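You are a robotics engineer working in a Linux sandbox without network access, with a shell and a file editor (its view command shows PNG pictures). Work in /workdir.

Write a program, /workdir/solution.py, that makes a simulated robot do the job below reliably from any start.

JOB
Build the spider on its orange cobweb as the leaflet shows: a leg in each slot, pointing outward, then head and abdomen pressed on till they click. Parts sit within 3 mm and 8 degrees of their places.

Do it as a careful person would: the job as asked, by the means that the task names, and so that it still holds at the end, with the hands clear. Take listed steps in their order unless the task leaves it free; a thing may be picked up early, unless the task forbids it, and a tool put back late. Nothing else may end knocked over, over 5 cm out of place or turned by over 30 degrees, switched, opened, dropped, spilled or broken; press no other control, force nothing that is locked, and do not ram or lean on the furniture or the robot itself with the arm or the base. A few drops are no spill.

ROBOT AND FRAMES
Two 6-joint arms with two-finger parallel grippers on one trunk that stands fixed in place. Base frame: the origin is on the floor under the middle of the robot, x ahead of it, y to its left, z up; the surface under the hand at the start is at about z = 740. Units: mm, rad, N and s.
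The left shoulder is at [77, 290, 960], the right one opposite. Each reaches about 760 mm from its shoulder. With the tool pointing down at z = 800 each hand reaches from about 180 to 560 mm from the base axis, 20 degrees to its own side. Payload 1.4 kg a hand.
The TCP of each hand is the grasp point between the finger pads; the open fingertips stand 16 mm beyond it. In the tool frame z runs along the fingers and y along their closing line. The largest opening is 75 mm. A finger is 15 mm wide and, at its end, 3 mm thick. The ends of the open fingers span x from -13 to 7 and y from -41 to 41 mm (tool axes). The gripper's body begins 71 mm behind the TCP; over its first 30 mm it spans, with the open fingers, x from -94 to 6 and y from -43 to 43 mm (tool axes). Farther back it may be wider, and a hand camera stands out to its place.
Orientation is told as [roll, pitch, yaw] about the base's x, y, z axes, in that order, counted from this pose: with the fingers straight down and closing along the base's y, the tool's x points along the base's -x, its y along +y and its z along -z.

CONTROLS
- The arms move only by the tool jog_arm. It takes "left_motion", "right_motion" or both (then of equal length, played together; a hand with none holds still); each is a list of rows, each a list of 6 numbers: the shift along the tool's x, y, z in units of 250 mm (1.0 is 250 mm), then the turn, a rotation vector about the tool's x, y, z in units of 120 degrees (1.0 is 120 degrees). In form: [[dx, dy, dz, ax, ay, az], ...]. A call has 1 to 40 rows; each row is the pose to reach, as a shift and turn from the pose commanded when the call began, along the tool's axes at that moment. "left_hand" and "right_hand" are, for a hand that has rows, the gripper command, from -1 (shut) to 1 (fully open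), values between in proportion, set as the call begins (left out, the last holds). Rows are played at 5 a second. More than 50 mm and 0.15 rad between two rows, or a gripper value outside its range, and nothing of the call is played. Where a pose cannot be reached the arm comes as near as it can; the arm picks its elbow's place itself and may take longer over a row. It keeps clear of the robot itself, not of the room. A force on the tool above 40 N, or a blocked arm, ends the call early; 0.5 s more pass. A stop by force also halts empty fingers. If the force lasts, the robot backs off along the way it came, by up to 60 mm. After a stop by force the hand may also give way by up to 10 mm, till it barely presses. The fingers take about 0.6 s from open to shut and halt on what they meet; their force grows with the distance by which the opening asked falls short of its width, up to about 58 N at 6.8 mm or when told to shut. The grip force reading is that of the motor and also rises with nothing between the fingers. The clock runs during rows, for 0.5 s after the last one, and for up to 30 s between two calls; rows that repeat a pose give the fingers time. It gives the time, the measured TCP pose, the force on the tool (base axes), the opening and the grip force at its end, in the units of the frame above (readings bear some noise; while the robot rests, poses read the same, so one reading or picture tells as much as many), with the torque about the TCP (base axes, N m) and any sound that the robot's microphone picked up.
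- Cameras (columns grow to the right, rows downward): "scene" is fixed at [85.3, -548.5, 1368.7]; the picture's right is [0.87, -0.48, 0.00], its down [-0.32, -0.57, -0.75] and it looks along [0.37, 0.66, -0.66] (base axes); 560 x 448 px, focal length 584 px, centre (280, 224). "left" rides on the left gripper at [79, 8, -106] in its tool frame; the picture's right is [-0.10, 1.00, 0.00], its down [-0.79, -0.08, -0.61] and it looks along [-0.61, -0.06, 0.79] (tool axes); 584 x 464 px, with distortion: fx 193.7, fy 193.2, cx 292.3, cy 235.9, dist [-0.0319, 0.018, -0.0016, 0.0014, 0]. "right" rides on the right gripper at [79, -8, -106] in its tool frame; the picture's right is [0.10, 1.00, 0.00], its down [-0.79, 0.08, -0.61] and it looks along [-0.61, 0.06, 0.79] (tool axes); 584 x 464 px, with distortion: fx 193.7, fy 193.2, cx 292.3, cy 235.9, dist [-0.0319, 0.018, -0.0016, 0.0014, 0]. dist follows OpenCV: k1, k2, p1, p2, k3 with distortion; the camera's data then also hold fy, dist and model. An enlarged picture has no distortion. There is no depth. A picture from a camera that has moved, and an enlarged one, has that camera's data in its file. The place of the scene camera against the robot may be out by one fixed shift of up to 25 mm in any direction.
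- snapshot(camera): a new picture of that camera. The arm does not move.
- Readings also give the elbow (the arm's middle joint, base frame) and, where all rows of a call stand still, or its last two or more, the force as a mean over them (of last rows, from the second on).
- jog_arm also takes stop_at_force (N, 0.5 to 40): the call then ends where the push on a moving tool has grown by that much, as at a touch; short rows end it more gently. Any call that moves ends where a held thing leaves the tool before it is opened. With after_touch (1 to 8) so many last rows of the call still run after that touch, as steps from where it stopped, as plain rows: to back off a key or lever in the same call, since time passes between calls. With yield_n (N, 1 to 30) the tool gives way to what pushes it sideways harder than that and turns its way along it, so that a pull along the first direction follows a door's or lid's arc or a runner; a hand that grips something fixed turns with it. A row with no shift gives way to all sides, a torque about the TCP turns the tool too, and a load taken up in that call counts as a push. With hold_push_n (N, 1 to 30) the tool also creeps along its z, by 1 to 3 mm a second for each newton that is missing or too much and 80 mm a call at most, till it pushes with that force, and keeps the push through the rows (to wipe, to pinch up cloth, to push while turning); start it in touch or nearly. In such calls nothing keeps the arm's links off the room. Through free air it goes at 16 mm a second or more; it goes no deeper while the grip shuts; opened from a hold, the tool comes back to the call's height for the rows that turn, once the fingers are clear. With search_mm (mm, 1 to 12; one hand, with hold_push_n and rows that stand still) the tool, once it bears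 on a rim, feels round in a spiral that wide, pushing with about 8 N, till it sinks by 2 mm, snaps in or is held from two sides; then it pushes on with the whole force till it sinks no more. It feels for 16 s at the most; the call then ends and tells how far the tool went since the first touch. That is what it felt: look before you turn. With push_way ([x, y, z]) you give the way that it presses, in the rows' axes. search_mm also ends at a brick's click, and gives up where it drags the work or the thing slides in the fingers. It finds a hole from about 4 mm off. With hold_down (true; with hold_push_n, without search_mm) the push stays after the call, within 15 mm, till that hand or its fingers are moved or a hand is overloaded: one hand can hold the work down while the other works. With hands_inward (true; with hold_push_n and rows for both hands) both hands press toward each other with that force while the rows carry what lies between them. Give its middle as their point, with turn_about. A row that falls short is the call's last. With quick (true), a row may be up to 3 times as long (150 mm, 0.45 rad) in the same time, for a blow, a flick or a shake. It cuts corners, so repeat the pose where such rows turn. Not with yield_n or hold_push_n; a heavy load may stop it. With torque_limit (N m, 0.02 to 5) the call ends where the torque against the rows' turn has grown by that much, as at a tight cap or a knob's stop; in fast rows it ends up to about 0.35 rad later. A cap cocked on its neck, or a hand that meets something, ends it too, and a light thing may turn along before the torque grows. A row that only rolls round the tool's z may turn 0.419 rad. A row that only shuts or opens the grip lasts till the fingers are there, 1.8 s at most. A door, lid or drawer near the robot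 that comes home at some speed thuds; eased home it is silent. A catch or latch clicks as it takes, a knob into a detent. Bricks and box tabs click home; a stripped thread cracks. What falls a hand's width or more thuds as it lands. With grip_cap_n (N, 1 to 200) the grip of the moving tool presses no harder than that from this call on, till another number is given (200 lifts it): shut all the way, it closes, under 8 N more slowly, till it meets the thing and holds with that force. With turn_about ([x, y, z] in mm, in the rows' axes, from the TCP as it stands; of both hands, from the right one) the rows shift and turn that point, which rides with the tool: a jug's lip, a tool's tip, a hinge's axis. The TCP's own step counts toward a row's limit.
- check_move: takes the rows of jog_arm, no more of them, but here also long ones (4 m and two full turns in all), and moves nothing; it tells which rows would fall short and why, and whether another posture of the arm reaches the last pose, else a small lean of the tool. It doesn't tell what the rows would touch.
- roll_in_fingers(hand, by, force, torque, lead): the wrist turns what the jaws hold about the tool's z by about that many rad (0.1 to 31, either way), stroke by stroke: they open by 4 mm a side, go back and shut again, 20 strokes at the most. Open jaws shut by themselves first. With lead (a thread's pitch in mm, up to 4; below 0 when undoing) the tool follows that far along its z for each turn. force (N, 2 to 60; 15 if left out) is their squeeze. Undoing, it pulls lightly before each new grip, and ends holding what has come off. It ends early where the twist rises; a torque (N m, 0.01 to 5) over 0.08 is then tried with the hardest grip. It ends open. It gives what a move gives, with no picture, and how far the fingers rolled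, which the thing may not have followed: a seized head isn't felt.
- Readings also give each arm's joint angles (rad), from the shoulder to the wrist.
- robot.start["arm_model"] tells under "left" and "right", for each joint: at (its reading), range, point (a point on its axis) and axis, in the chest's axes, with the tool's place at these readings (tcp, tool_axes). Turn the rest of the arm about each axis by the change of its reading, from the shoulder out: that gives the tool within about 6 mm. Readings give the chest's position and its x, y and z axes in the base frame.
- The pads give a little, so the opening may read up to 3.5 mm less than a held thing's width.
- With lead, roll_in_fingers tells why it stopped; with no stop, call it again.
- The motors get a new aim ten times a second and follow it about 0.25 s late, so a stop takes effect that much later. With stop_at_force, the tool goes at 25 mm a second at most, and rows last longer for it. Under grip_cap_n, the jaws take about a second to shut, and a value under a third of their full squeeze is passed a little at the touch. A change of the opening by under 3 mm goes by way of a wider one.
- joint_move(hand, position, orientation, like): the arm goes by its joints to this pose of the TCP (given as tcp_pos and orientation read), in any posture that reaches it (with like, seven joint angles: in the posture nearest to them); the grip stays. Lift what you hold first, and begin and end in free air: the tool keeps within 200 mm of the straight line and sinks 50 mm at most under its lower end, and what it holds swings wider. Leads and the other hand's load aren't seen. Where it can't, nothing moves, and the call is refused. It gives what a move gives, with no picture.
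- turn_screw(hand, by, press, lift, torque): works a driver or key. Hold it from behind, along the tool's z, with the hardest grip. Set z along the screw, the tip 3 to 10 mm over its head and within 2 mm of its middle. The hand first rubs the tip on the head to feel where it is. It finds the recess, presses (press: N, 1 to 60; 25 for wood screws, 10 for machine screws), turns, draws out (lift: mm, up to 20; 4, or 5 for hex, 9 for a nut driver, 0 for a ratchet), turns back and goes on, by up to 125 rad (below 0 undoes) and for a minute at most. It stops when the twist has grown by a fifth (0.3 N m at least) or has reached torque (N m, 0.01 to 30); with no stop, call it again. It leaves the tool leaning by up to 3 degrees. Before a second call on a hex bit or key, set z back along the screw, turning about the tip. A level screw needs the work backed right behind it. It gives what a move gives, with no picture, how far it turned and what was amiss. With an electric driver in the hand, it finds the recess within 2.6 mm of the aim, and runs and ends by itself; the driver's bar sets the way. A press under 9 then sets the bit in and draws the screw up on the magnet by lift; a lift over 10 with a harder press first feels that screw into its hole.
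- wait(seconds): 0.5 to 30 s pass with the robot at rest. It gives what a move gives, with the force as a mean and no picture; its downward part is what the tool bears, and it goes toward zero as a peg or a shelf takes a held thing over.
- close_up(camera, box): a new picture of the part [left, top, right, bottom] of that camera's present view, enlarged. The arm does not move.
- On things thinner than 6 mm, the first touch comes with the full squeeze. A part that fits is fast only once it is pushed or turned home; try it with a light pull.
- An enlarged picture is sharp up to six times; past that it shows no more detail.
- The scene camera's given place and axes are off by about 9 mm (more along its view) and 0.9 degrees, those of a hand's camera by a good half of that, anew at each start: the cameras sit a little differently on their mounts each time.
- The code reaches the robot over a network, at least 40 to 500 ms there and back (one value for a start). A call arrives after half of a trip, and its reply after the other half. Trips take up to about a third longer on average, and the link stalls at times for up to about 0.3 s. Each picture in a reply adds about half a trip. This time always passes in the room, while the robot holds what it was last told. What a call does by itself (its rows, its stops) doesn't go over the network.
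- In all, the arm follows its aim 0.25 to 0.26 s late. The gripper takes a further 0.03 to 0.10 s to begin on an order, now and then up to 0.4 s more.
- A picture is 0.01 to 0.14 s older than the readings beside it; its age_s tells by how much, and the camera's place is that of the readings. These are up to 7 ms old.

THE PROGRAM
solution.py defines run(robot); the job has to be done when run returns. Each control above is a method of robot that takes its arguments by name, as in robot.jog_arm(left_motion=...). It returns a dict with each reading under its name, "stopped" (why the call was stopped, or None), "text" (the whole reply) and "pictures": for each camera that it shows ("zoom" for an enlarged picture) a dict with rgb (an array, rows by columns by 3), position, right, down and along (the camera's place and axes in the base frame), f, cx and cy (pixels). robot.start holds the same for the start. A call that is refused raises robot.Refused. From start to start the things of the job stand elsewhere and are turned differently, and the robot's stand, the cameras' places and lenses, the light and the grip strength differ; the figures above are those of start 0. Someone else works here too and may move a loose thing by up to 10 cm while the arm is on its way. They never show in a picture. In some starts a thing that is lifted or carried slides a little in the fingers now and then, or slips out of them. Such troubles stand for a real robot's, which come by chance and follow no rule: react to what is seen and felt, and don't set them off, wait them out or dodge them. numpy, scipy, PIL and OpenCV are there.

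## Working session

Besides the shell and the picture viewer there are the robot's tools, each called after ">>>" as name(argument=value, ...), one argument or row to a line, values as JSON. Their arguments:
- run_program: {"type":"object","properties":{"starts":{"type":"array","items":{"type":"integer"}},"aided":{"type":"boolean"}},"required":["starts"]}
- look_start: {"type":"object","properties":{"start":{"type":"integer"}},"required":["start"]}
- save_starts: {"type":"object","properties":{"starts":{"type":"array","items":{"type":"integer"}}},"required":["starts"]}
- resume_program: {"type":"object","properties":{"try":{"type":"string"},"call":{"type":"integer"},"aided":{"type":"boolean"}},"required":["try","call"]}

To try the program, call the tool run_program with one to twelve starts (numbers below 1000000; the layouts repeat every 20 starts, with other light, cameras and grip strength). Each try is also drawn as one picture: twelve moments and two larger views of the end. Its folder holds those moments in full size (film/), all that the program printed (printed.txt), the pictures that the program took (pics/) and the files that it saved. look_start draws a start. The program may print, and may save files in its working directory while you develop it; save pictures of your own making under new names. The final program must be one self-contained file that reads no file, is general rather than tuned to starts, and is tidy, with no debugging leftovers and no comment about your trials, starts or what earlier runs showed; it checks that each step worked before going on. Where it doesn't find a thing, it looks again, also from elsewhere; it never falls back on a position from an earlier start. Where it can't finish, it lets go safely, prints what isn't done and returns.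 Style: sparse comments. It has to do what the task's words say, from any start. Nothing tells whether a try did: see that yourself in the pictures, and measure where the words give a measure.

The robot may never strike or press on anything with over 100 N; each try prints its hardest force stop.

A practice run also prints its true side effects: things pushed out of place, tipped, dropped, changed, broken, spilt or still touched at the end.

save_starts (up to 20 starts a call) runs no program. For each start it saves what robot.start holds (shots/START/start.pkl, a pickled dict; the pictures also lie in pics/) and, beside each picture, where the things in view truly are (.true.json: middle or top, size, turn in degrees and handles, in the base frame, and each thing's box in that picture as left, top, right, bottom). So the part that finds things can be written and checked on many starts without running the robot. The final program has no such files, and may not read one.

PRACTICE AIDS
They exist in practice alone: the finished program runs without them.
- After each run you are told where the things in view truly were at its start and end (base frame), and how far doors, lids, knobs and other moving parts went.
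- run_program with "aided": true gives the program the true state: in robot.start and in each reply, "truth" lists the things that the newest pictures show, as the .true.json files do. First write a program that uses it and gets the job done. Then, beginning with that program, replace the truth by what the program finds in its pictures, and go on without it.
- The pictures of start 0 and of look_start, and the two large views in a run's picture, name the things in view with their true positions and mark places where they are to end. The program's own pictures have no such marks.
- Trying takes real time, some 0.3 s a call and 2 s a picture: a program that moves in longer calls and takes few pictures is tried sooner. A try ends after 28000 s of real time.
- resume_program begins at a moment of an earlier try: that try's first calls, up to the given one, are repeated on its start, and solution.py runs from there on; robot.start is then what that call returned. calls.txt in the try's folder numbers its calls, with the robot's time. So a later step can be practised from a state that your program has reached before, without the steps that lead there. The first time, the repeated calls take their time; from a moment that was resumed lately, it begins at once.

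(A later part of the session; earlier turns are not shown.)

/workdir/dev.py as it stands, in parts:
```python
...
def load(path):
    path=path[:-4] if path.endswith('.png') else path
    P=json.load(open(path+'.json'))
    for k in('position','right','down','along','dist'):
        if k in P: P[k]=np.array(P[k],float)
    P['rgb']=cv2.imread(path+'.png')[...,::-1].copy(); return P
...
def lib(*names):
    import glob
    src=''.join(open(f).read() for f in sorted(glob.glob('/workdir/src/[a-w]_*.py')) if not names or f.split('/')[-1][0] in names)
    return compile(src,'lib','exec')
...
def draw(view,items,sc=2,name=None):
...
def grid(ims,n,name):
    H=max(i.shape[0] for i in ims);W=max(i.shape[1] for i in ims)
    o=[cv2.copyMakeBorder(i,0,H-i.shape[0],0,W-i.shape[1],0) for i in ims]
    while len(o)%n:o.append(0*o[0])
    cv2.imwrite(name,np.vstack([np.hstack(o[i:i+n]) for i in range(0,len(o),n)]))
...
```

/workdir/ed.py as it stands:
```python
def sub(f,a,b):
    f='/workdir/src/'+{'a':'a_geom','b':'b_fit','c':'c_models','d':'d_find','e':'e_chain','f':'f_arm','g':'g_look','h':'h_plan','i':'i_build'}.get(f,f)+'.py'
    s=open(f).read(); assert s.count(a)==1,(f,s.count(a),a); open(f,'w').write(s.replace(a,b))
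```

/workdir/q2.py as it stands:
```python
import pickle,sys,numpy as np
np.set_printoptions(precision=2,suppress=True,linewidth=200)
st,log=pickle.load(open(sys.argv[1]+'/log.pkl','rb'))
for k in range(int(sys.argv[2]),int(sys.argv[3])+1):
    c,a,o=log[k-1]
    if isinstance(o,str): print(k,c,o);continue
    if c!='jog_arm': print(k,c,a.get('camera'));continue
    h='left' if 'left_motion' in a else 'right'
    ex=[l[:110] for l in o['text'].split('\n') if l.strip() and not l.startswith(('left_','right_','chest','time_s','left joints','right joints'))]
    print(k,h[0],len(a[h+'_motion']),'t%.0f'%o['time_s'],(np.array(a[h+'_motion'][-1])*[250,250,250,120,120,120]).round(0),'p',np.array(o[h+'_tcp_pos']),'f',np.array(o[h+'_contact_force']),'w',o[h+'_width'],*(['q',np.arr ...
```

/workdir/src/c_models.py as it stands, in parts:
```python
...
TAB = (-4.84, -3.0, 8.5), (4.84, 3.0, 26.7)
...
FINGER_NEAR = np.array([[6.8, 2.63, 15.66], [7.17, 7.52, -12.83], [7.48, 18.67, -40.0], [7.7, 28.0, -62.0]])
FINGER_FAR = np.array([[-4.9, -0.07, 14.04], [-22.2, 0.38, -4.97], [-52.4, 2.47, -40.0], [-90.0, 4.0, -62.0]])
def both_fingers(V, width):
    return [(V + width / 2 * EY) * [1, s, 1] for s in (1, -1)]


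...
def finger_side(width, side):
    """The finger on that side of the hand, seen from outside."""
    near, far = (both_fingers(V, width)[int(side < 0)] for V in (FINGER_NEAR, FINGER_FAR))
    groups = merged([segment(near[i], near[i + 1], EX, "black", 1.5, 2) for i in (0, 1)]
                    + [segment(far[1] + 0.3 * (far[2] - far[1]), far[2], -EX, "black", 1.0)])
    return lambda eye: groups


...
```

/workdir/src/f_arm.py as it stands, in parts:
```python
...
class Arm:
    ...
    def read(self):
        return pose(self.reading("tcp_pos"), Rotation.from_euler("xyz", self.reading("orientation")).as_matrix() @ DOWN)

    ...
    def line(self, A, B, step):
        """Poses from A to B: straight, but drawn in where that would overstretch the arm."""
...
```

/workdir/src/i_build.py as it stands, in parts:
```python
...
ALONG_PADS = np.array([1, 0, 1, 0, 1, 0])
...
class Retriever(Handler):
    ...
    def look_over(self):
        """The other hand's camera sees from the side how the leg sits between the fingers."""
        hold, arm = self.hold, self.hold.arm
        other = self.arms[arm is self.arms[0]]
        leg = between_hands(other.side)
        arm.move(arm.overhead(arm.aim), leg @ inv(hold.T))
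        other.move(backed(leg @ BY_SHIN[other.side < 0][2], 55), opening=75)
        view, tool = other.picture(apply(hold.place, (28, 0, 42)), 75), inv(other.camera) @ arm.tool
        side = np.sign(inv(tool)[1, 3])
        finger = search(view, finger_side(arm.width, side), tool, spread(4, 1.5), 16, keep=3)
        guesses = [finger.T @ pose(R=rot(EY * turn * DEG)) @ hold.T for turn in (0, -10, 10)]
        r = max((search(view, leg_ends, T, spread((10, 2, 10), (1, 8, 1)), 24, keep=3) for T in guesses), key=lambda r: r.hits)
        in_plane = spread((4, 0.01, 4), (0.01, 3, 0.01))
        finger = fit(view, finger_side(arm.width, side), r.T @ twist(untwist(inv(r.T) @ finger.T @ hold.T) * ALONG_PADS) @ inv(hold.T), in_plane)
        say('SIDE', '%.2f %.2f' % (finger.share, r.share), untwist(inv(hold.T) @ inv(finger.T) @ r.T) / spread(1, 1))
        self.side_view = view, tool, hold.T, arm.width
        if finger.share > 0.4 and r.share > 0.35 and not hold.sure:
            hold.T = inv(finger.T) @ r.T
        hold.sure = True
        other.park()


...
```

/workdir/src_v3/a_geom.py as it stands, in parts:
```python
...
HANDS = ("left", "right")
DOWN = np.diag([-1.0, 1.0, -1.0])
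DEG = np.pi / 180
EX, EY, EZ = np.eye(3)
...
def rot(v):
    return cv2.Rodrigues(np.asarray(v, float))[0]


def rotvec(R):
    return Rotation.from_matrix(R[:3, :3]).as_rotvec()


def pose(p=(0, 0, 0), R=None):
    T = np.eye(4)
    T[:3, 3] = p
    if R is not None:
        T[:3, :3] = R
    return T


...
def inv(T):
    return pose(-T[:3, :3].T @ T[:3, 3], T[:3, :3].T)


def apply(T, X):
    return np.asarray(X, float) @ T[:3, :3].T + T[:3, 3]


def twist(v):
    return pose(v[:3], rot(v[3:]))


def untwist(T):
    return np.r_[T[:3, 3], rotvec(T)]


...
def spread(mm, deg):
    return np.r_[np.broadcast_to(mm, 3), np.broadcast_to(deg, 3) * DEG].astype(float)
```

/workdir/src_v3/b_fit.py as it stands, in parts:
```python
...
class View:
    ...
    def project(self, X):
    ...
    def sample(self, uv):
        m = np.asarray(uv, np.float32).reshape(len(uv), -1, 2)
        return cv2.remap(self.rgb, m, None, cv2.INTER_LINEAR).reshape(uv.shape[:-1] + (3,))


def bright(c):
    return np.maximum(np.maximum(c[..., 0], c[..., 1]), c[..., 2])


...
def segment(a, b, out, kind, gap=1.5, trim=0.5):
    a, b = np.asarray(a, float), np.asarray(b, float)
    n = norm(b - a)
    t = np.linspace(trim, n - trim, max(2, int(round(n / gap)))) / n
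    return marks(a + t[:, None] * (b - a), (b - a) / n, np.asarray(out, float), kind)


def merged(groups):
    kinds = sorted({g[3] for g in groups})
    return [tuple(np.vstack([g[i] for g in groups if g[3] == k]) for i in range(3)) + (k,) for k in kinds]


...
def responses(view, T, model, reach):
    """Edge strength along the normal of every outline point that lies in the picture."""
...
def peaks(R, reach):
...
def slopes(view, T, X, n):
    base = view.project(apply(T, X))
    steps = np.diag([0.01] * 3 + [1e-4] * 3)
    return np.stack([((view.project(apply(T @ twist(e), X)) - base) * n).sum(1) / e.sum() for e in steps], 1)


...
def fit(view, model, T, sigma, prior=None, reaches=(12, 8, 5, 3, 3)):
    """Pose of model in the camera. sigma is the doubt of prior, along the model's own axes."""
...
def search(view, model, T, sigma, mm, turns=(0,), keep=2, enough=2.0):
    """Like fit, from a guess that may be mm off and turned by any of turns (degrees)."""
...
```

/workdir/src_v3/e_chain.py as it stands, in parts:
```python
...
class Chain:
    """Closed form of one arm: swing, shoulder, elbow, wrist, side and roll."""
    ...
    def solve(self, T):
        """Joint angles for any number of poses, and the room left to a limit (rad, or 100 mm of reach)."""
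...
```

```bash
cd /workdir && sed -n '/^#14[4-9]/,/^#17[8-9]/p' runs/025_start10/said.txt | cut -c1-170 | head -50; python3 q2.py runs/025_start10 148 178 q | cut -c1-260
```

```text
#144 SIDE 0.75 0.84 [ 1.93 -0.   -3.05 -0.   -0.98  0.  ]
#145 INTO web 4
#147 web 0.97 387 [-0.52  0.68 -0.63  0.46  0.23  0.03]
#147 in hand 0.92 73 [ 0.44 -0.    0.33 -0.03  0.03 -0.03] 6.8
#149 web 0.94 251 [-1.62 -3.1   1.21  0.02  0.18  0.  ]
#151 web 0.87 179 [-2.73 -4.62 -0.01  0.23  0.05 -0.16]
#155 aimed (0, 0) [-0.85  0.65 13.29 -0.1  -0.02  0.08]
#156 DOWN [-0.26 -0.07 12.92 -0.21 -0.13  0.05] [ 3.  -0.3  7.7] False
#157 TROUBLE the left arm fell short: stopped in row 4 (left hand): the force on the tool passed its limit at 40 N (the readings are from after the stop); the commanded p
#161 SIDE 0.72 0.86 [ 1.06 -0.   -2.97 -0.   -0.59  0.  ]
#162 INTO web 4
#164 web 0.97 368 [ 1.19  3.95  0.4   0.11 -0.08  0.4 ]
#164 in hand 0.84 68 [ 0.53 -0.07  0.38 -0.02  0.01 -0.02] 6.8
#166 web 0.96 227 [-0.15  0.67  0.2  -0.05  0.01 -0.07]
#168 web 0.87 183 [ -6.59 -11.36   6.72  -2.2    0.78  -0.17]
#172 aimed (0, 0) [-0.68  1.83 11.77  0.43  0.08  0.21]
#173 DOWN [ 1.53 -0.36  1.87  0.1  -0.15  0.24] [-0.4 -0.5  6.9] False
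#177 web 0.08 16 [ 7.74 13.89  5.23  3.42  1.06  5.76]
#177 TROUBLE the web is not where it was
#181 LEG left 21.0 5 1.00 5
#184 rack0 0.96 202 [ 2.83  4.01 -3.78  0.77 -0.32  0.11]
#184 leg shows 31 1.0
#187 rack0 0.93 135 [ 0.05  1.04 -1.32  0.74 -0.44  0.19]
#187 held [-0.7   0.   -1.92  0.   -0.48  0.  ] 7.0
#191 SIDE 0.74 0.82 [ 1.84 -0.   -2.45 -0.   -0.61  0.  ]
#192 INTO web 5
#194 web 0.94 363 [-1.62 -2.75  2.98 -0.04  0.35 -0.06]
#194 in hand 0.92 73 [ 0.29  0.    0.15 -0.04 -0.03 -0.04] 7.0
#196 web 0.90 247 [ 1.07  0.08 -0.86 -0.02  0.27  0.19]
#198 web 0.88 165 [ 0.7   1.03 -0.88 -0.    0.21  0.05]
#199 aimed (0, 0) [-0.54  0.4  14.18  0.25  0.1  -0.13]
#200 DOWN [-0.72 -1.66 11.11 -0.2   0.16 -0.06] [ 7.  -3.4  7. ] False
#202 web 0.90 167 [-0.84  1.46 -0.83 -0.09 -0.06 -0.19]
#206 aimed (0, 0) [ 0.68 -1.24 14.5  -0.09 -0.07  0.29]
#207 DOWN [ 0.54 -1.88 11.36 -0.31  0.16  0.41] [ 2.7 -2.   6.2] False
#209 web 0.89 164 [-0.29  0.14 -0.03  0.03  0.02 -0.05]
#213 aimed (-1, 0) [-1.18  1.1  12.61  0.14 -0.14 -0.03]
#214 DOWN [ 0.19 -0.25 -0.79 -0.03 -0.13  0.07] [-1.   0.4  6.2] False
#218 web 0.89 213 [ 0.02 -0.68  0.    0.03  0.03  0.08]
#218 leg shows 31 1.0
#218 LEG right -21.0 6 0.92 15
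#222 rack1 0.88 289 [ 3.15 -1.94 -1.19 -0.45 -0.99  0.04]
#222 leg shows 31 1.0
#225 rack1 0.80 170 [ 0.79 -0.83 -0.11  0.   -1.31  0.24]
#225 held [ 0.99  0.    0.55  0.   -0.82  0.  ] 6.8
#229 SIDE 0.82 0.76 [ 0.74  0.    0.32  0.   -0.6  -0.  ]
#230 INTO web 6
#232 web 0.91 313 [ 4.7  -2.89  2.07  0.18 -0.83  0.11]
#232 in hand 0.92 71 [0.4  0.04 0.36 0.01 0.02 0.01] 6.8
#234 web 0.89 181 [-0.42 -1.7   0.1   0.29 -0.41 -0.33]
148 l 7 t411 [15.  6. 50. -3.  3.  1.] p [498.  -11.8 837.2] f [-9.9  6.2 -0.3] w 6.8 q [0.6  1.11 0.   0.68 1.13 1.74 0.96]
149 close_up left
150 l 5 t414 [ 4. -1. 22. -1.  1.  0.] p [500.3 -14.3 815. ] f [-8.6  5.9 -0.5] w 6.8 q [0.61 1.21 0.   0.58 1.16 1.74 0.96]
151 close_up left
152 l 3 t416 [-0. -3.  4. -0.  0.  0.] p [509.8 -21.7 820.4] f [-12.5   9.8   9.7] w 6.8 q [0.61 1.25 0.   0.47 1.19 1.74 0.96]
153 l 5 t418 [ 8.  8.  7. -2.  2.  0.] p [502.8 -17.3 810.2] f [ 6.6 -3.2  6.6] w 6.8 q [0.61 1.26 0.   0.5  1.19 1.74 0.96]
154 l 2 t420 [ 0.  0. -0. -0.  0.  0.] p [500.6 -16.1 809.4] f [-6.7  6.5  2.7] w 6.8 q [0.61 1.24 0.   0.54 1.18 1.74 0.96]
155 l 2 t421 [-1. -0. -0. -0.  0.  0.] p [501.  -16.2 809.5] f [-7.5  7.1  3.1] w 6.8 q [0.61 1.25 0.   0.53 1.18 1.74 0.96]
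156 l 11 t424 [-0. -0.  0. -0.  0. -0.] p [501.7 -16.6 809.2] f [ 3.  -0.3  7.7] w 6.8 q [0.61 1.25 0.   0.51 1.19 1.74 0.96]
157 l 4 t426 [-2. -0. -9. -0.  0.  0.] p [501.5 -15.4 812.3] f [ 6.  -4.9 -1.2] w 6.8 q [0.61 1.26 0.   0.49 1.21 1.74 0.96] stops so far: 1, the hardest at 40 N stopped in row 4 (left hand): the force on the tool passed its limit at 40 N (the readings are fro
158 l 9 t429 [-17.  -3. -76.  10.  -7.  -2.] p [499.3 -12.1 890.8] f [ 7.  -5.5  0.9] w 6.8 q [0.61 0.85 0.   1.   0.91 1.74 0.96] stops so far: 1, the hardest at 40 N
159 l 13 t433 [ 95.   3. -84.  46.  -1.   9.] p [385.  -42.4 932. ] f [ 3.7 -2.8 -1.3] w 6.8 q [ 0.64  0.24  0.    2.18 -0.29  1.29  0.87] stops so far: 1, the hardest at 40 N
160 r 28 t439 [-194.  306.    3.  -41.   16.   56.] p [444.9 -85.7 967.2] f [-4.8 -1.1 -0.9] w 74.9 q [0.18 0.45 0.   1.61 0.79 0.86 1.29] stops so far: 1, the hardest at 40 N
161 close_up right
162 r 29 t448 [ -91. -270. -224.   41.  -16.  -56.] p [ 256.1 -393.3  960.6] f [4.6 0.6 1.5] w 74.9 q [-0.39 -0.06  0.    1.96  1.24  1.54 -0.4 ] stops so far: 1, the hardest at 40 N
163 l 13 t452 [-86.  71.  56. -45.   1.  -9.] p [497.5 -15.6 891.6] f [-7.5  5.7 -1.7] w 6.8 q [0.61 0.83 0.   1.03 0.88 1.72 0.95] stops so far: 1, the hardest at 40 N
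164 close_up left
165 l 7 t455 [18. 15. 42. -0.  0. -0.] p [492.4 -12.8 845.6] f [ 1.6 -0.1  0.3] w 6.8 q [0.61 0.84 0.   1.19 0.72 1.72 0.96] stops so far: 1, the hardest at 40 N
166 close_up left
167 l 5 t458 [  8.   5.  25. -10.   7.   2.] p [500.  -16.8 822.4] f [-8.   5.7  3.6] w 6.8 q [0.61 1.15 0.   0.67 1.1  1.73 0.96] stops so far: 1, the hardest at 40 N
168 close_up left
169 l 3 t460 [-0. -4.  1.  0. -0. -0.] p [497.8 -16.5 817.1] f [-6.8  4.9  0.5] w 6.8 q [0.61 1.2  0.   0.58 1.17 1.73 0.96] stops so far: 1, the hardest at 40 N
170 l 3 t462 [-3. -6. -3.  2. -1. -1.] p [499.  -19.6 817.8] f [11.1 -7.6 -1. ] w 6.8 q [0.61 1.18 0.   0.64 1.12 1.73 0.97] stops so far: 1, the hardest at 40 N
171 l 2 t463 [-2. -1. -1.  0. -0.  0.] p [503.4 -21.9 822.2] f [ 6.2 -4.8  0.6] w 6.8 q [0.61 1.19 0.   0.59 1.13 1.73 0.97] stops so far: 1, the hardest at 40 N
172 l 2 t464 [ 0.  1.  0. -0.  0.  0.] p [500.7 -19.7 818.9] f [ 7.6 -6.1 -1.9] w 6.8 q [0.61 1.18 0.   0.62 1.12 1.73 0.97] stops so far: 1, the hardest at 40 N
173 l 11 t468 [ 0.  0.  0.  0. -0. -0.] p [503.6 -20.9 809.3] f [-0.4 -0.5  6.9] w 6.8 q [0.61 1.19 0.   0.64 1.09 1.73 0.97] stops so far: 1, the hardest at 40 N
174 l 2 t469 [-2. -0. -6. -0. -0. -0.] p [504.7 -22.8 813.9] f [-9.6  6.9  0. ] w 6.8 q [0.61 1.19 0.   0.62 1.1  1.73 0.97] stops so far: 1, the hardest at 40 N
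175 l 4 t471 [ 0. -0.  0. -0. -0.  0.] p [504.2 -22.  813.4] f [ 1.2 -1.1  1.5] w 14.0 q [0.61 1.19 0.   0.62 1.1  1.73 0.97] stops so far: 1, the hardest at 40 N
176 l 9 t474 [-12.  -3. -51.  10.  -7.  -2.] p [498.8 -16.6 858.2] f [ 8.1 -5.7 -0.8] w 14.0 q [0.61 0.85 0.   1.13 0.75 1.73 0.97] stops so far: 1, the hardest at 40 N
177 close_up left
178 l 5 t478 [-13.  -9. -35.  -0.   0.   0.] p [500.2 -18.3 899.2] f [ 0.8 -0.1 -2.4] w 14.0 q [0.61 0.81 0.   1.04 0.85 1.73 0.97] stops so far: 1, the hardest at 40 N
```

```bash
cd /workdir && grep -E "LEG|CARRY" runs/025_start10/said.txt; cat dev.py | head -40; cat > w1.py <<'E'
from dev import *
exec(lib())
import pickle,glob
st,log=pickle.load(open('runs/025_start10/log.pkl','rb'))
ch=Chain(st['arm_model']['left'],np.array(st['chest position'],float))
print(ch.upper,ch.fore,ch.link,ch.offset,ch.range, st['arm_model']['left']['range'])
for k in (148,150,152,153,155,156,157,167,169,170,171,173):
    o=log[k-1][2]
    T=pose(o['left_tcp_pos'], Rotation.from_euler("xyz", o['left_orientation']).as_matrix() @ DOWN)
    q,reach=ch.solve(T)
    print(k,q,'reach %.1f'%(reach*100),o['left_joint angles'])
E
python3 w1.py
```

```text
#23 CARRY web left (520.2 -9.1 0.0 y14.8 t0.0) (460.2 0.9 0.0 y74.8 t0.0) 24
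#35 LEG right -63.0 0 1.00 0
#59 LEG right 63.0 1 0.90 20
#82 LEG left 63.0 2 1.00 0
#107 LEG left -63.0 3 1.00 0
#133 LEG left -21.0 4 0.81 10
#181 LEG left 21.0 5 1.00 5
#218 LEG right -21.0 6 0.92 15
#243 LEG right 21.0 7 0.97 10
import json,cv2,numpy as np
np.set_printoptions(precision=2,suppress=True,linewidth=160)
def load(path):
    path=path[:-4] if path.endswith('.png') else path
    P=json.load(open(path+'.json'))
    for k in('position','right','down','along','dist'):
        if k in P: P[k]=np.array(P[k],float)
    P['rgb']=cv2.imread(path+'.png')[...,::-1].copy(); return P
def KM(P): return np.array([[P['f'],0,P['cx']],[0,P.get('fy',P['f']),P['cy']],[0,0,1]])
def lib(*names):
    import glob
    src=''.join(open(f).read() for f in sorted(glob.glob('/workdir/src/[a-w]_*.py')) if not names or f.split('/')[-1][0] in names)
    return compile(src,'lib','exec')
def campose(P):
    T=np.eye(4);u,_,v=np.linalg.svd(np.array([P['right'],P['down'],P['along']]).T);T[:3,:3]=u@v;T[:3,3]=P['position'];return T
def draw(view,items,sc=2,name=None):
    im=cv2.resize(np.clip(view.rgb,0,255).astype(np.uint8),None,fx=sc,fy=sc,interpolation=cv2.INTER_CUBIC)[...,::-1].copy()
    for k,(model,T) in enumerate(items):
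        col=[(0,255,0),(255,255,0),(0,255,255),(255,0,255)][k%4]
        for g in model(np.linalg.inv(T)[:3,3]):
            for p in (view.project(g[0]@T[:3,:3].T+T[:3,3])+0.5)*sc-0.5:
                if abs(p).max()<5000: cv2.circle(im,tuple(int(round(a*16)) for a in p),12,col,-1,cv2.LINE_AA,4)
    if name: cv2.imwrite(name,im)
    return im
def grid(ims,n,name):
    H=max(i.shape[0] for i in ims);W=max(i.shape[1] for i in ims)
    o=[cv2.copyMakeBorder(i,0,H-i.shape[0],0,W-i.shape[1],0) for i in ims]
    while len(o)%n:o.append(0*o[0])
    cv2.imwrite(name,np.vstack([np.hstack(o[i:i+n]) for i in range(0,len(o),n)]))
def bundle(G,views,Ts,mk,p0,sp,reaches=(8,6,4,3,3),fix=None):
    """joint fit of shape params p and one pose per view; mk(p) gives a model with a fixed set of marks per eye"""
    p=np.array(p0,float);Ts=list(Ts);n=len(p);sp=np.broadcast_to(sp,n)
    for reach in reaches:
        rows=[];models=[mk(p+0.01*e) for e in np.eye(n)];m0=mk(p)
        for k,(v,T) in enumerate(zip(views,Ts)):
            eye=np.linalg.inv(T)[:3,3]
            X0=np.vstack([g[0] for g in m0(eye)])
            X,uv,nn,R=G['responses'](v,T,m0,reach);d,w=G['peaks'](R,reach)
            from scipy.spatial import cKDTree
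            idx=cKDTree(X0).query(X)[1]
264.0271387566059 252.31817215571297 74.08674582381789 19.960210419732558 [[-2.    2.  ]
 [-1.54  2.06]
 [-1.    2.81]
 [-1.3   1.78]
 [-1.54  1.54]
 [-2.06  2.06]] [[-2.58309, 3.01942], [-1.53589, 2.05949], [0.0, 0.0], [0.03491, 3.05433], [-1.53589, 1.53589], [0.03491, 3.10669], [-2.05949, 2.05949]]
148 [-0.6   1.11  0.44  1.37 -0.16 -0.96] reach 12.3 [0.604, 1.112, 0.0, 0.682, 1.127, 1.735, 0.96]
150 [-0.6   1.21  0.34  1.4  -0.17 -0.96] reach 7.3 [0.606, 1.21, 0.0, 0.578, 1.162, 1.737, 0.96]
152 [-0.61  1.25  0.24  1.43 -0.17 -0.96] reach 3.6 [0.606, 1.253, 0.0, 0.473, 1.187, 1.737, 0.96]
153 [-0.61  1.25  0.27  1.43 -0.16 -0.96] reach 4.6 [0.606, 1.257, 0.0, 0.504, 1.189, 1.735, 0.96]
155 [-0.61  1.25  0.29  1.42 -0.16 -0.96] reach 5.2 [0.607, 1.246, 0.0, 0.527, 1.183, 1.735, 0.962]
156 [-0.61  1.25  0.28  1.42 -0.16 -0.96] reach 5.2 [0.606, 1.255, 0.0, 0.511, 1.189, 1.735, 0.96]
157 [-0.61  1.26  0.25  1.45 -0.17 -0.96] reach 4.2 [0.606, 1.258, 0.0, 0.489, 1.211, 1.737, 0.96]
167 [-0.61  1.15  0.43  1.34 -0.15 -0.96] reach 12.1 [0.606, 1.15, 0.0, 0.668, 1.101, 1.726, 0.963]
169 [-0.61  1.21  0.34  1.41 -0.15 -0.96] reach 7.3 [0.607, 1.204, 0.0, 0.579, 1.168, 1.726, 0.963]
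170 [-0.61  1.17  0.4   1.36 -0.16 -0.97] reach 10.1 [0.613, 1.176, 0.0, 0.635, 1.119, 1.73, 0.972]
171 [-0.61  1.19  0.36  1.37 -0.16 -0.97] reach 8.2 [0.611, 1.19, 0.0, 0.593, 1.133, 1.73, 0.972]
173 [-0.61  1.19  0.39  1.33 -0.16 -0.97] reach 10.0 [0.609, 1.194, 0.0, 0.637, 1.089, 1.73, 0.97]
```

```bash
cd /workdir && cat > w2.py <<'E'
from dev import *
exec(lib())
import pickle,glob,re
rows=[]
for run in sorted(glob.glob('runs/01[5-9]_*')+glob.glob('runs/02*')):
    try: st,log=pickle.load(open(run+'/log.pkl','rb')); said=open(run+'/said.txt').read().split('\n')
    except Exception as e: continue
    ch={h:Chain(st['arm_model'][h],np.array(st['chest position'],float)) for h in HANDS}
    cur=None
    for l in said:
        m=re.match(r'#(\d+) (\w+)',l)
        if not m: continue
        k,w=int(m[1]),m[2]
        if w in('LEG','PART','CARRY','STRAY'):
            cur=dict(run=run,k=k,w=w,downs=0,reach=[],tr=0,line=l,sur=0); rows.append(cur)
        if cur is None: continue
        if w=='DOWN':
            c,a,o=log[k-1]; h='left' if 'left_motion' in a else 'right'
            T=pose(o[h+'_tcp_pos'], Rotation.from_euler("xyz", o[h+'_orientation']).as_matrix() @ DOWN)
            cur['reach'].append(ch[h].solve(T)[1]*100); cur['downs']+=1
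        if w=='TROUBLE' and 'inject' not in l: cur['tr']+=1; cur['why']=l
rows=[r for r in rows if r['w']=='LEG' and r['downs']]
R=np.array([[r['reach'][0],r['downs'],r['tr']] for r in rows])
for a,b in ((-5,6),(6,9),(9,12),(12,16),(16,22),(22,30),(30,50),(50,300)):
    s=R[(R[:,0]>=a)&(R[:,0]<b)]
    if len(s): print(a,b,len(s),'mean downs %.2f'%s[:,1].mean(),'>1: %.2f'%(s[:,1]>1).mean(),'troubles',(s[:,2]>0).sum())
for r in rows:
    if r['tr']: print(r['run'],r['line'],np.round(r['reach'],0),r['why'][:100])
E
python3 w2.py
```

```text
-5 6 1 mean downs 2.00 >1: 1.00 troubles 1
6 9 2 mean downs 1.50 >1: 0.50 troubles 0
9 12 4 mean downs 1.25 >1: 0.25 troubles 0
12 16 18 mean downs 1.61 >1: 0.17 troubles 1
16 22 45 mean downs 1.18 >1: 0.13 troubles 1
22 30 40 mean downs 1.25 >1: 0.17 troubles 0
30 50 76 mean downs 1.34 >1: 0.14 troubles 2
50 300 137 mean downs 1.48 >1: 0.11 troubles 3
runs/015_start6 #105 LEG left -63.0 2 0.66 20 [47.] #116 TROUBLE lost sight of the web
runs/016_start30 #207 LEG right 21.0 6 0.90 20 [36.] #233 TROUBLE no leg is left in the racks
runs/016_start34 #69 LEG left 21.0 1 0.80 20 [147. 147. 145. 141. 139. 138. 138. 134. 132. 131. 130. 130. 129. 127. 127. 125. 125. 124. 110. 111. 109. 109. 111. 112. 108. 110. 109. 109. 109. 109. 109.
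 109. 112. 108. 110. 110.] #302 TROUBLE the leg would not go in
runs/016_start35 #156 LEG left 63.0 4 0.97 5 [59. 59. 59. 61. 61. 59. 60. 60. 60. 56.] #212 TROUBLE the leg would not go in
runs/022_start5 #194 LEG left -63.0 4 0.95 20 [149. 153. 155. 163.] #246 TROUBLE the web is not where it was
runs/023_start4 #298 LEG right 63.0 7 1.00 5 [21.] #410 TROUBLE could not find a leg that is missing
runs/023_start6 #218 LEG right 63.0 7 0.96 5 [12. 15. 16. 17. 20. 20. 23. 25. 28. 27.] #291 TROUBLE something is in the way of the leg
runs/025_start10 #133 LEG left -21.0 4 0.81 10 [ 5. 10.] #177 TROUBLE the web is not where it was
```

```bash
cd /workdir && cat > w3.py <<'E'
from dev import *
exec(lib())
import pickle,glob
S=[]
for f in sorted(glob.glob('runs/025_*/sides.pkl')): S+=pickle.load(open(f,'rb'))
def mk(d):
    v=View.__new__(View); v.__dict__.update(d); v.rgb=v.rgb.astype(np.float32); return v
def look(view,tool,hT,width):
    side = np.sign(inv(tool)[1, 3])
    finger = search(view, finger_side(width, side), tool, spread(4, 1.5), 16, keep=3)
    guesses = [finger.T @ pose(R=rot(EY * turn * DEG)) @ hT for turn in (0, -10, 10)]
    r = max((search(view, leg_ends, T, spread((10, 2, 10), (1, 8, 1)), 24, keep=3) for T in guesses), key=lambda r: r.hits)
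    return finger,r,side
if __name__=='__main__':
    ims=[]
    for k in (1,4,12,18):
        d,tool,hT,w=S[k]; v=mk(d)
        finger,r,side=look(v,tool,hT,w)
        ims.append(draw(v,[(finger_side(w,side),r.T@inv(hT)),(leg_ends,r.T)],1.3))
    grid(ims,2,'pics/a.png')
E
python3 w3.py
```

```text
(no output)
```

View /workdir/pics/a.png

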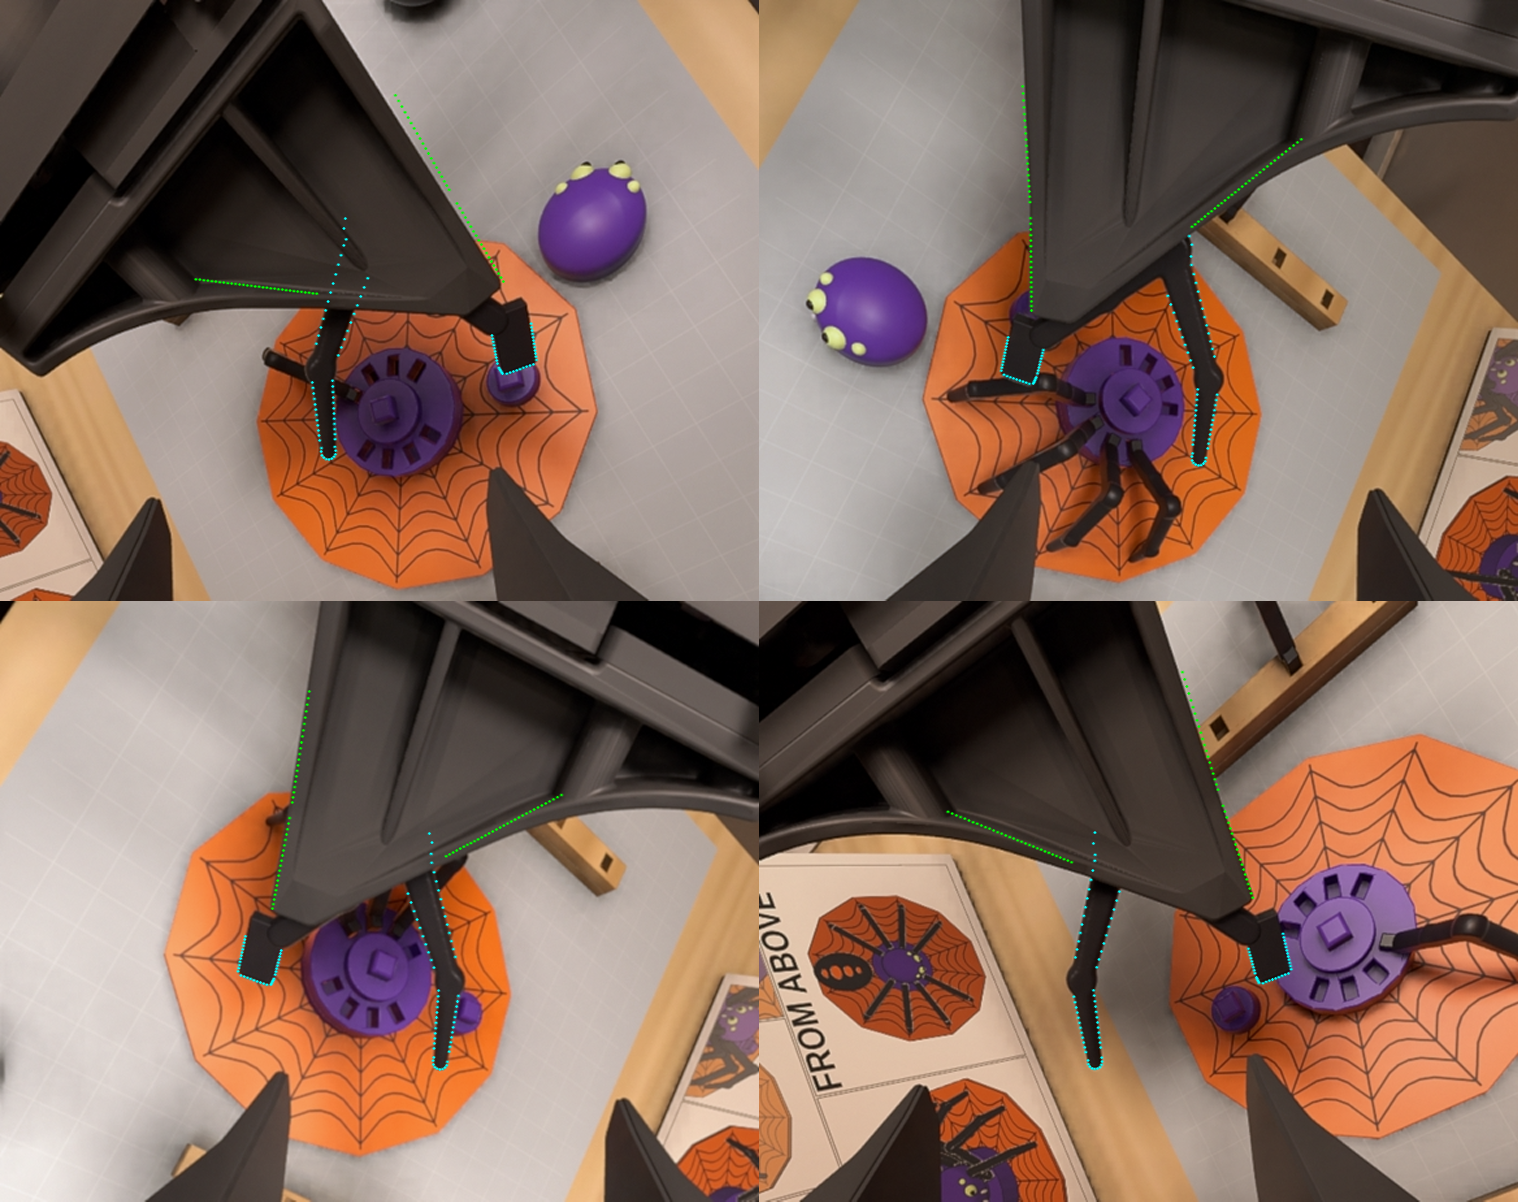

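```bash
cd /workdir && cat > w4.py <<'E'
from w3 import *
acc={1:[], -1:[]}
xs,zs=np.arange(-70,20,0.2),np.arange(-50,30,0.2)
Ts=[]
for d,tool,hT,w in S:
    v=mk(d); finger,r,side=look(v,tool,hT,w)
    # keep camera-to-hand depth and tilt from the prior, in-plane from the leg
    T=r.T@inv(hT); Ts.append(T)
    X=np.stack(np.meshgrid(xs,[side*(w/2+1.5)],zs,indexing='ij'),-1)[:,0]
    acc[int(side)].append(bright(v.sample(v.project(apply(T,X)))).T)
    print(side,inv(T)[:3,3],untwist(inv(tool)@T)/spread(1,1))
pickle.dump(Ts,open('sideT.pkl','wb'))
ims=[]
for s in (1,-1):
    im=np.clip(np.percentile(acc[s],70,axis=0)*1.3,0,255).astype(np.uint8); im=cv2.cvtColor(cv2.resize(im,None,fx=1.6,fy=1.6),cv2.COLOR_GRAY2BGR)
    for x in range(-70,20,10): cv2.line(im,(int((x+70)*8),0),(int((x+70)*8),640),(0,160,0),1); cv2.putText(im,str(x),(int((x+70)*8)+2,12),0,0.4,(0,255,255))
    for z in range(-50,30,10): cv2.line(im,(0,int((z+50)*8)),(720,int((z+50)*8)),(0,160,0),1); cv2.putText(im,str(z),(2,int((z+50)*8)-2),0,0.4,(0,255,255))
    ims.append(im)
grid(ims,2,'pics/a.png')
E
python3 w4.py | head -8
```

```text
1.0 [-25.11 166.66 -60.84] [ 6.01  1.88 -2.84  3.73  0.71  0.46]
1.0 [ -2.76 169.62 -58.18] [ 4.34  1.23 -0.24  2.25 -0.44 -0.51]
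-1.0 [ -12.58 -175.42  -57.06] [-1.73  2.45  0.6  -2.39  0.17  0.16]
-1.0 [  -9.69 -175.17  -56.24] [-1.94  2.41  3.02 -1.89  0.07 -0.34]
-1.0 [ -27.51 -175.12  -59.89] [ 0.1   4.33  2.68 -2.71  0.6   1.29]
-1.0 [ -27.45 -175.56  -51.91] [ 0.67  3.97  2.44 -1.58  0.75  0.36]
-1.0 [ -15.18 -177.65  -53.19] [-0.02  4.11  2.83 -1.83  0.51 -0.2 ]
1.0 [-39.93 164.08 -55.44] [ 0.72  2.21 -1.85  3.37  1.32 -0.78]
```

View /workdir/pics/a.png

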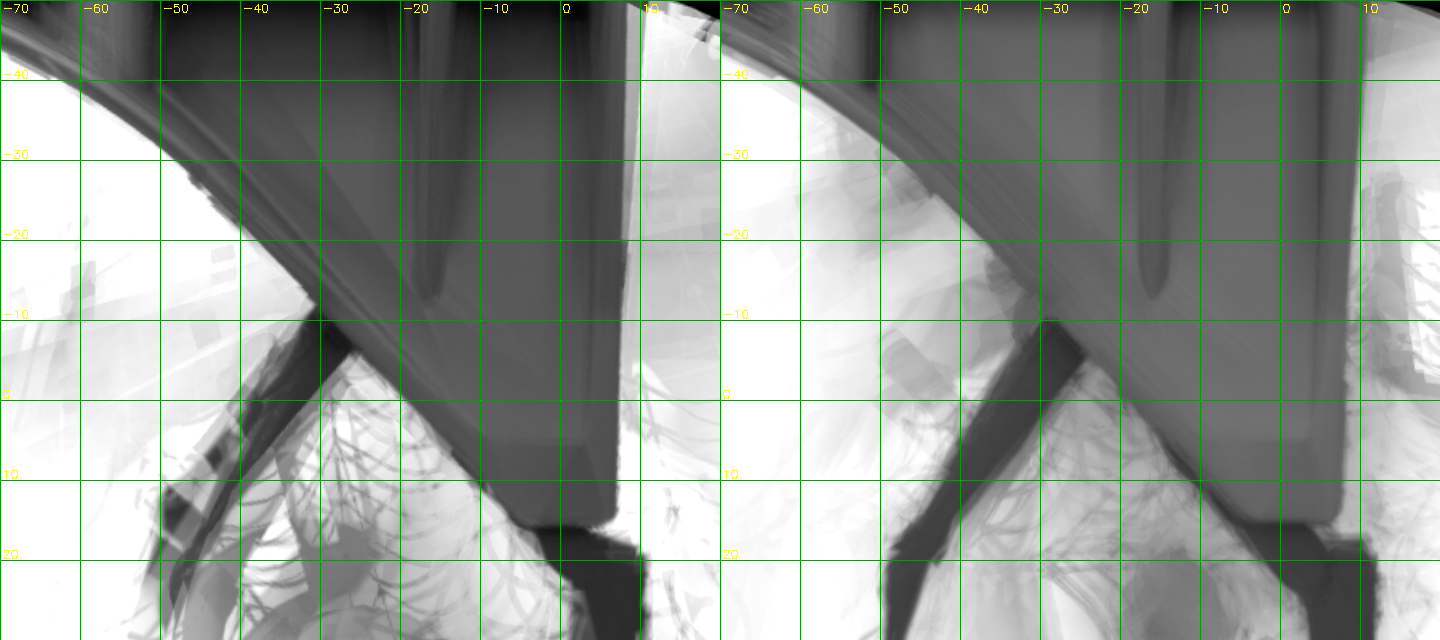

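```bash
cd /workdir && cat > w5.py <<'E'
from w3 import *
Ts=pickle.load(open('sideT.pkl','rb'))
out=[]
for (d,tool,hT,w),T in zip(S,Ts):
    v=mk(d); side=np.sign(inv(tool)[1,3])
    row=[side]
    for a,b in (((-8,12.5),(-18,1.7)),((-34,-15),(-46,-27.5))):
        m=merged([segment((a[0],side*(w/2+1.5),a[1]),(b[0],side*(w/2+1.5),b[1]),np.array([-1,0,1.]),'black',0.7)])
        X,uv,n,R=responses(v,T,lambda e:m,10); dd,ww=peaks(R,10)
        J=slopes(v,T,X,n)[:,2]
        row.append(np.median((dd/J)[ww>0.5]) if (ww>0.5).sum()>3 else np.nan)
    near=both_fingers(FINGER_NEAR,w)[int(side<0)]
    for i in (0,1):
        m=merged([segment(near[i],near[i+1],EX,'black',1)])
        X,uv,n,R=responses(v,T,lambda e:m,10); dd,ww=peaks(R,10)
        J=slopes(v,T,X,n)[:,0]
        row.append(np.median((dd/J)[ww>0.5]) if (ww>0.5).sum()>3 else np.nan)
    out.append(row)
out=np.array(out)
for s in (1,-1): print(s,np.nanmedian(out[out[:,0]==s],0),np.nanstd(out[out[:,0]==s],0))
E
python3 w5.py
```

```text
1 [ 1.    0.74 -0.04 -0.19 -0.65] [0.   1.59 1.93 0.43 0.56]
-1 [-1.    1.08 -0.54  0.5  -0.03] [0.   1.59 1.61 0.36 0.45]
```

```bash
cd /workdir && python3 - <<'E'
from ed import sub
sub('c','''    near, far = (both_fingers(V, width)[int(side < 0)] for V in (FINGER_NEAR, FINGER_FAR))
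    groups = merged([segment(near[i], near[i + 1], EX, "black", 1.5, 2) for i in (0, 1)]
                    + [segment(far[1] + 0.3 * (far[2] - far[1]), far[2], -EX, "black", 1.0)])
''','''    near, far = (both_fingers(V, width)[int(side < 0)] for V in (FINGER_NEAR, FINGER_FLANK))
    groups = merged([segment(near[i], near[i + 1], EX, "black", 1.5, 2) for i in (0, 1)] + [segment(*far, -EX, "black", 1.2)])
''')
sub('c','''

def both_fingers(''','''FINGER_FLANK = np.array([[-8.0, 1.5, 13.5], [-46.0, 1.5, -28.0]])


def both_fingers(''')
E
grep -n -B3 -A3 "^FINGER_FLANK" src/c_models.py
cat > w6.py <<'E'
from w3 import *
import time
rng=np.random.default_rng(0)
def full(view,tool,hT,width):
    finger,r,side=look(view,tool,hT,width)
    in_plane = spread((4, 0.01, 4), (0.01, 3, 0.01))
    finger = fit(view, finger_side(width, side), r.T @ twist(untwist(inv(r.T) @ finger.T @ hT) * ALONG_PADS) @ inv(hT), in_plane)
    return finger,r,inv(finger.T)@r.T
E=[]
t=time.time()
for d,tool,hT,w in S:
    v=mk(d); line=''
    for mm,deg in ((0,0),(8,8),(18,15)):
        a=rng.uniform(0,6.28); P=pose((3,0,8))@pose((mm*np.cos(a),0,mm*np.sin(a)),rot(EY*deg*DEG*rng.choice([-1,1])))@pose((-3,0,-8))
        f,r,H=full(v,tool,P@hT,w)
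        e=inv(hT)@H; tip=apply(e,TAB[0][2]*EZ)-TAB[0][2]*EZ
        line+=' | %.2f %.2f %5.1f %5.1f %5.1f'%(f.share,r.share,tip[0],tip[2],rotvec(e)[1]/DEG); E.append([mm,tip[0],tip[2],rotvec(e)[1]/DEG])
    print(line)
E=np.array(E);print(E[E[:,0]==0].mean(0),E[E[:,0]==0].std(0),time.time()-t)
E
python3 w6.py
```

```text
219-# One finger in the tool's axes, y counted from its inner face: the edge toward the camera and the far edge.
220-FINGER_NEAR = np.array([[6.8, 2.63, 15.66], [7.17, 7.52, -12.83], [7.48, 18.67, -40.0], [7.7, 28.0, -62.0]])
221-FINGER_FAR = np.array([[-4.9, -0.07, 14.04], [-22.2, 0.38, -4.97], [-52.4, 2.47, -40.0], [-90.0, 4.0, -62.0]])
222:FINGER_FLANK = np.array([[-8.0, 1.5, 13.5], [-46.0, 1.5, -28.0]])
223-
224-
225-def both_fingers(V, width):
 | 0.66 0.83   0.2   0.7  -0.4 | 0.66 0.83   0.2   0.7  -0.4 | 0.66 0.83   0.2   0.7  -0.4
 | 0.71 0.80   0.2  -0.8  -1.6 | 0.71 0.80   0.2  -0.8  -1.5 | 0.71 0.80   0.2  -0.8  -1.6
 | 0.60 0.95   0.9   0.5  -0.6 | 0.60 0.95   0.9   0.5  -0.6 | 0.60 0.95   0.9   0.5  -0.6
 | 0.59 0.97   1.3  -0.5  -0.8 | 0.59 0.97   1.2  -0.4  -0.8 | 0.59 0.97   1.3  -0.6  -0.8
 | 0.60 0.84   1.9  -5.0  -0.3 | 0.60 0.84   1.9  -5.0  -0.3 | 0.60 0.83   1.9  -4.9  -0.3
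 | 0.56 0.86   0.1   3.1  -1.4 | 0.56 0.87   0.1   3.0  -1.4 | 0.55 0.86   0.2   3.1  -1.4
 | 0.71 0.76   0.9   2.1   0.5 | 0.73 0.71   0.9   2.0   0.5 | 0.67 0.72   0.9   2.5   0.5
 | 0.57 0.77  -0.6   2.4   1.5 | 0.57 0.77  -0.6   2.5   1.5 | 0.57 0.77  -0.6   2.5   1.5
 | 0.65 0.82   0.5   0.2   0.7 | 0.65 0.82   0.5   0.2   0.7 | 0.65 0.82   0.5   0.2   0.7
 | 0.70 0.92   0.1   0.5  -0.6 | 0.70 0.91   0.0   0.5  -0.5 | 0.70 0.91   0.1   0.6  -0.6
 | 0.67 0.91  -0.4   2.5   0.2 | 0.67 0.91  -0.4   2.5   0.2 | 0.67 0.89  -0.4   2.6   0.2
 | 0.55 0.83   1.1   2.3  -0.3 | 0.55 0.84   1.1   2.4  -0.2 | 0.54 0.83   1.1   2.4  -0.2
 | 0.53 0.87   0.9   0.6  -0.3 | 0.53 0.87   0.9   0.6  -0.3 | 0.55 0.87   0.9   0.5  -0.2
 | 0.51 0.84   1.0   0.3   0.1 | 0.51 0.84   1.0   0.3   0.1 | 0.51 0.84   1.0   0.3   0.1
 | 0.66 0.84   1.2   0.8   0.4 | 0.66 0.84   1.2   0.8   0.4 | 0.66 0.84   1.2   0.8   0.4
 | 0.76 0.91  -0.1  -0.5  -0.5 | 0.75 0.91  -0.1  -0.5  -0.4 | 0.75 0.91  -0.1  -0.6  -0.4
 | 0.59 0.91   2.9  -2.6  -0.8 | 0.59 0.91   2.9  -2.6  -0.8 | 0.59 0.91   2.9  -2.7  -0.9
 | 0.75 0.85   0.8  -1.4  -1.2 | 0.75 0.84   0.9  -1.4  -1.3 | 0.75 0.84   0.9  -1.4  -1.3
 | 0.75 0.94   0.9  -1.4  -1.2 | 0.75 0.95   0.9  -1.4  -1.1 | 0.74 0.94   1.0  -1.3  -1.3
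 | 0.53 0.91   1.2  -1.1  -0.7 | 0.54 0.91   1.2  -1.1  -0.7 | 0.53 0.91   1.2  -1.1  -0.7
 | 0.46 0.92   0.3   0.2   1.2 | 0.46 0.92   0.4   0.1   1.2 | 0.39 0.48  -0.9   1.3   0.5
 | 0.58 0.94   0.5   0.6  -0.4 | 0.58 0.94   0.5   0.6  -0.4 | 0.58 0.94   0.5   0.6  -0.3
 | 0.58 0.92   1.6  -0.5  -1.3 | 0.58 0.92   1.6  -0.4  -1.3 | 0.58 0.92   1.6  -0.4  -1.3
 | 0.62 0.89   0.4   0.2  -0.7 | 0.63 0.89   0.4   0.2  -0.7 | 0.63 0.89   0.4   0.3  -0.7
 | 0.57 0.91   0.7  -0.1  -0.9 | 0.58 0.91   0.7  -0.1  -0.9 | 0.57 0.91   0.7  -0.1  -0.9
[ 0.    0.75  0.14 -0.38] [0.   0.73 1.7  0.78] 66.94820761680603
```

```bash
cd /workdir && python3 - <<'E'
from ed import sub
sub('i','''        self.side_view = view, tool, hold.T, arm.width
        if finger.share > 0.4 and r.share > 0.35 and not hold.sure:
''','''        if finger.share > 0.35 and r.share > 0.4:
''')
E
cat k6.py; time python3 k6.py
```

```text
from dev import *
import pickle,time,sys
exec(lib('a','b','c','d','e','f','g','h'))
def truth(s):
    D={}
    for c in ('scene','left','right'):
        for t in json.load(open(f'/workdir/shots/{s}/pics/000_{c}.true.json'))['things']:
            D.setdefault(t['name'],set()).add((t['centre'][0],t['centre'][1],t['yaw']))
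    L=sorted(D['spider leg']);ys=sorted({l[1] for l in L});x0=L[0][0]
    th={n:flat(*list(D[k])[0][:2],list(D[k])[0][2]*DEG) for n,k in (('web','cobweb stand'),('head','spider head'),('abdomen','spider abdomen'))}
    th['rack0']=flat(x0+63,ys[1]-30,90*DEG);th['rack1']=flat(x0+63,ys[0]+30,-90*DEG);return th
def mk(s):
    class R: start=pickle.load(open(f'shots/{s}/start.pkl','rb'))
    p=Planner(R);p.things.update(truth(s));p.racked={r:list(BERTHS) for r in RACKS};p.area=p.extent();return p
f=lambda T:'(%.0f %.0f %.0f)'%(T[0,3],T[1,3],heading(T)/DEG)
if __name__=='__main__':
  for s in range(20):
    p=mk(s);t=time.time();w=p.things['web'];g=p.stand_place();o=[s,f(w),'%.2f'%p.worth(w)]
    if g is not w:
        o+=['->',f(g),'%.2f'%p.worth(g)]
        for n in PARTS:
            if p.in_lane(n,g): T=p.aside(n,g);o+=[n[:4],f(p.things[n]),f(T)];p.things[n]=T
        o+=['carry %.2f'%np.minimum(p.merit('web',w,p.space('web'),16),p.merit('web',g,p.space('web'),12)).max()]
        p.things['web']=g
    p.filled=list(range(8));p.racked={r:[] for r in RACKS}
    for n in PARTS:
        m=p.merit(n,p.things[n],p.space(n),16,p.seat_merit(n,g)).max();o+=[n[0]+'%.2f'%m]
        if m<FAIR:
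            try: T=p.aside(n,g);o+=['regrasp',f(p.things[n]),f(T)];p.things[n]=T;o+=['%.2f'%p.merit(n,p.things[n],p.space(n),16,p.seat_merit(n,g)).max()]
            except Trouble as e:o+=[e]
        del p.things[n];p.fitted.append(n)
    print(*o,'%.1fs'%(time.time()-t))
0 (388 -3 -93) 0.95 h0.74 a0.00 regrasp (223 -85 91) (262 -111 171) 0.95 1.7s
1 (449 -23 -85) 0.87 h0.00 regrasp (603 5 117) (295 -111 137) 0.80 a0.56 0.9s
2 (380 -22 -92) 0.95 h0.00 regrasp (217 -222 11) (249 -220 71) 0.45 a-0.00 regrasp (552 -10 122) (549 -85 -178) 0.97 7.5s
3 (519 -20 89) -0.00 -> (479 -10 89) 0.80 carry 0.92 h0.90 a0.84 1.6s
4 (519 -22 -86) 0.00 -> (449 -12 -86) 0.90 head (373 24 -95) (349 144 -95) abdo (352 -88 -47) (349 -156 -47) carry 0.92 h0.95 a0.90 8.7s
5 (423 80 87) 0.02 -> (363 100 42) 0.84 carry 1.00 h0.80 a0.92 4.9s
6 (502 -20 -87) 0.00 -> (452 -10 -87) 0.90 head (336 -21 -61) (338 -156 -61) carry 1.00 h0.95 a0.63 3.0s
7 (525 -34 91) -0.00 -> (455 -4 91) 0.84 carry 0.92 h0.95 a0.74 3.3s
8 (550 30 1) -0.00 -> (420 40 1) 0.80 abdo (378 30 116) (346 208 116) carry 0.87 h0.18 regrasp (329 -214 174) (331 -212 114) 0.95 a0.84 13.4s
9 (490 -26 -86) 0.00 -> (460 -6 -101) 0.84 carry 1.00 h0.95 a0.90 0.7s
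10 (527 -19 13) -0.00 -> (447 -9 73) 0.83 head (350 -29 -42) (348 135 -42) carry 0.87 h0.80 a0.92 11.3s
11 (490 49 -92) 0.00 -> (440 29 -77) 0.81 carry 1.00 h0.18 regrasp (332 225 127) (339 209 87) 0.95 a0.83 1.5s
12 (370 23 -91) 0.92 h0.95 a0.95 0.0s
13 (481 -24 -97) 0.07 -> (451 -4 -97) 0.90 carry 1.00 h0.82 a0.90 0.5s
14 (501 50 -89) -0.00 -> (431 20 -89) 0.92 carry 1.00 h0.95 a0.48 2.1s
15 (476 -7 -87) 0.45 -> (456 -7 -87) 0.90 carry 1.00 h0.43 a0.56 0.2s
16 (526 36 10) -0.00 -> (456 16 70) 0.71 carry 0.92 h0.21 regrasp (342 85 58) (313 119 58) 0.95 a0.98 12.6s
17 (388 0 -90) 0.95 h0.06 regrasp (232 93 -40) (249 143 -100) 0.73 a0.00 regrasp (525 -197 156) (519 -97 -164) 0.95 1.4s
18 (444 23 -101) 0.87 h0.80 a0.00 regrasp (276 -4 -135) (259 -1 -175) 0.90 0.1s
19 (453 34 -93) 0.45 -> (443 24 -78) 0.88 carry 1.00 h0.84 a0.31 regrasp (319 -181 -54) (321 -183 -134) 0.90 0.6s
real	1m18.215s
user	1m17.123s
sys	0m0.226s
```

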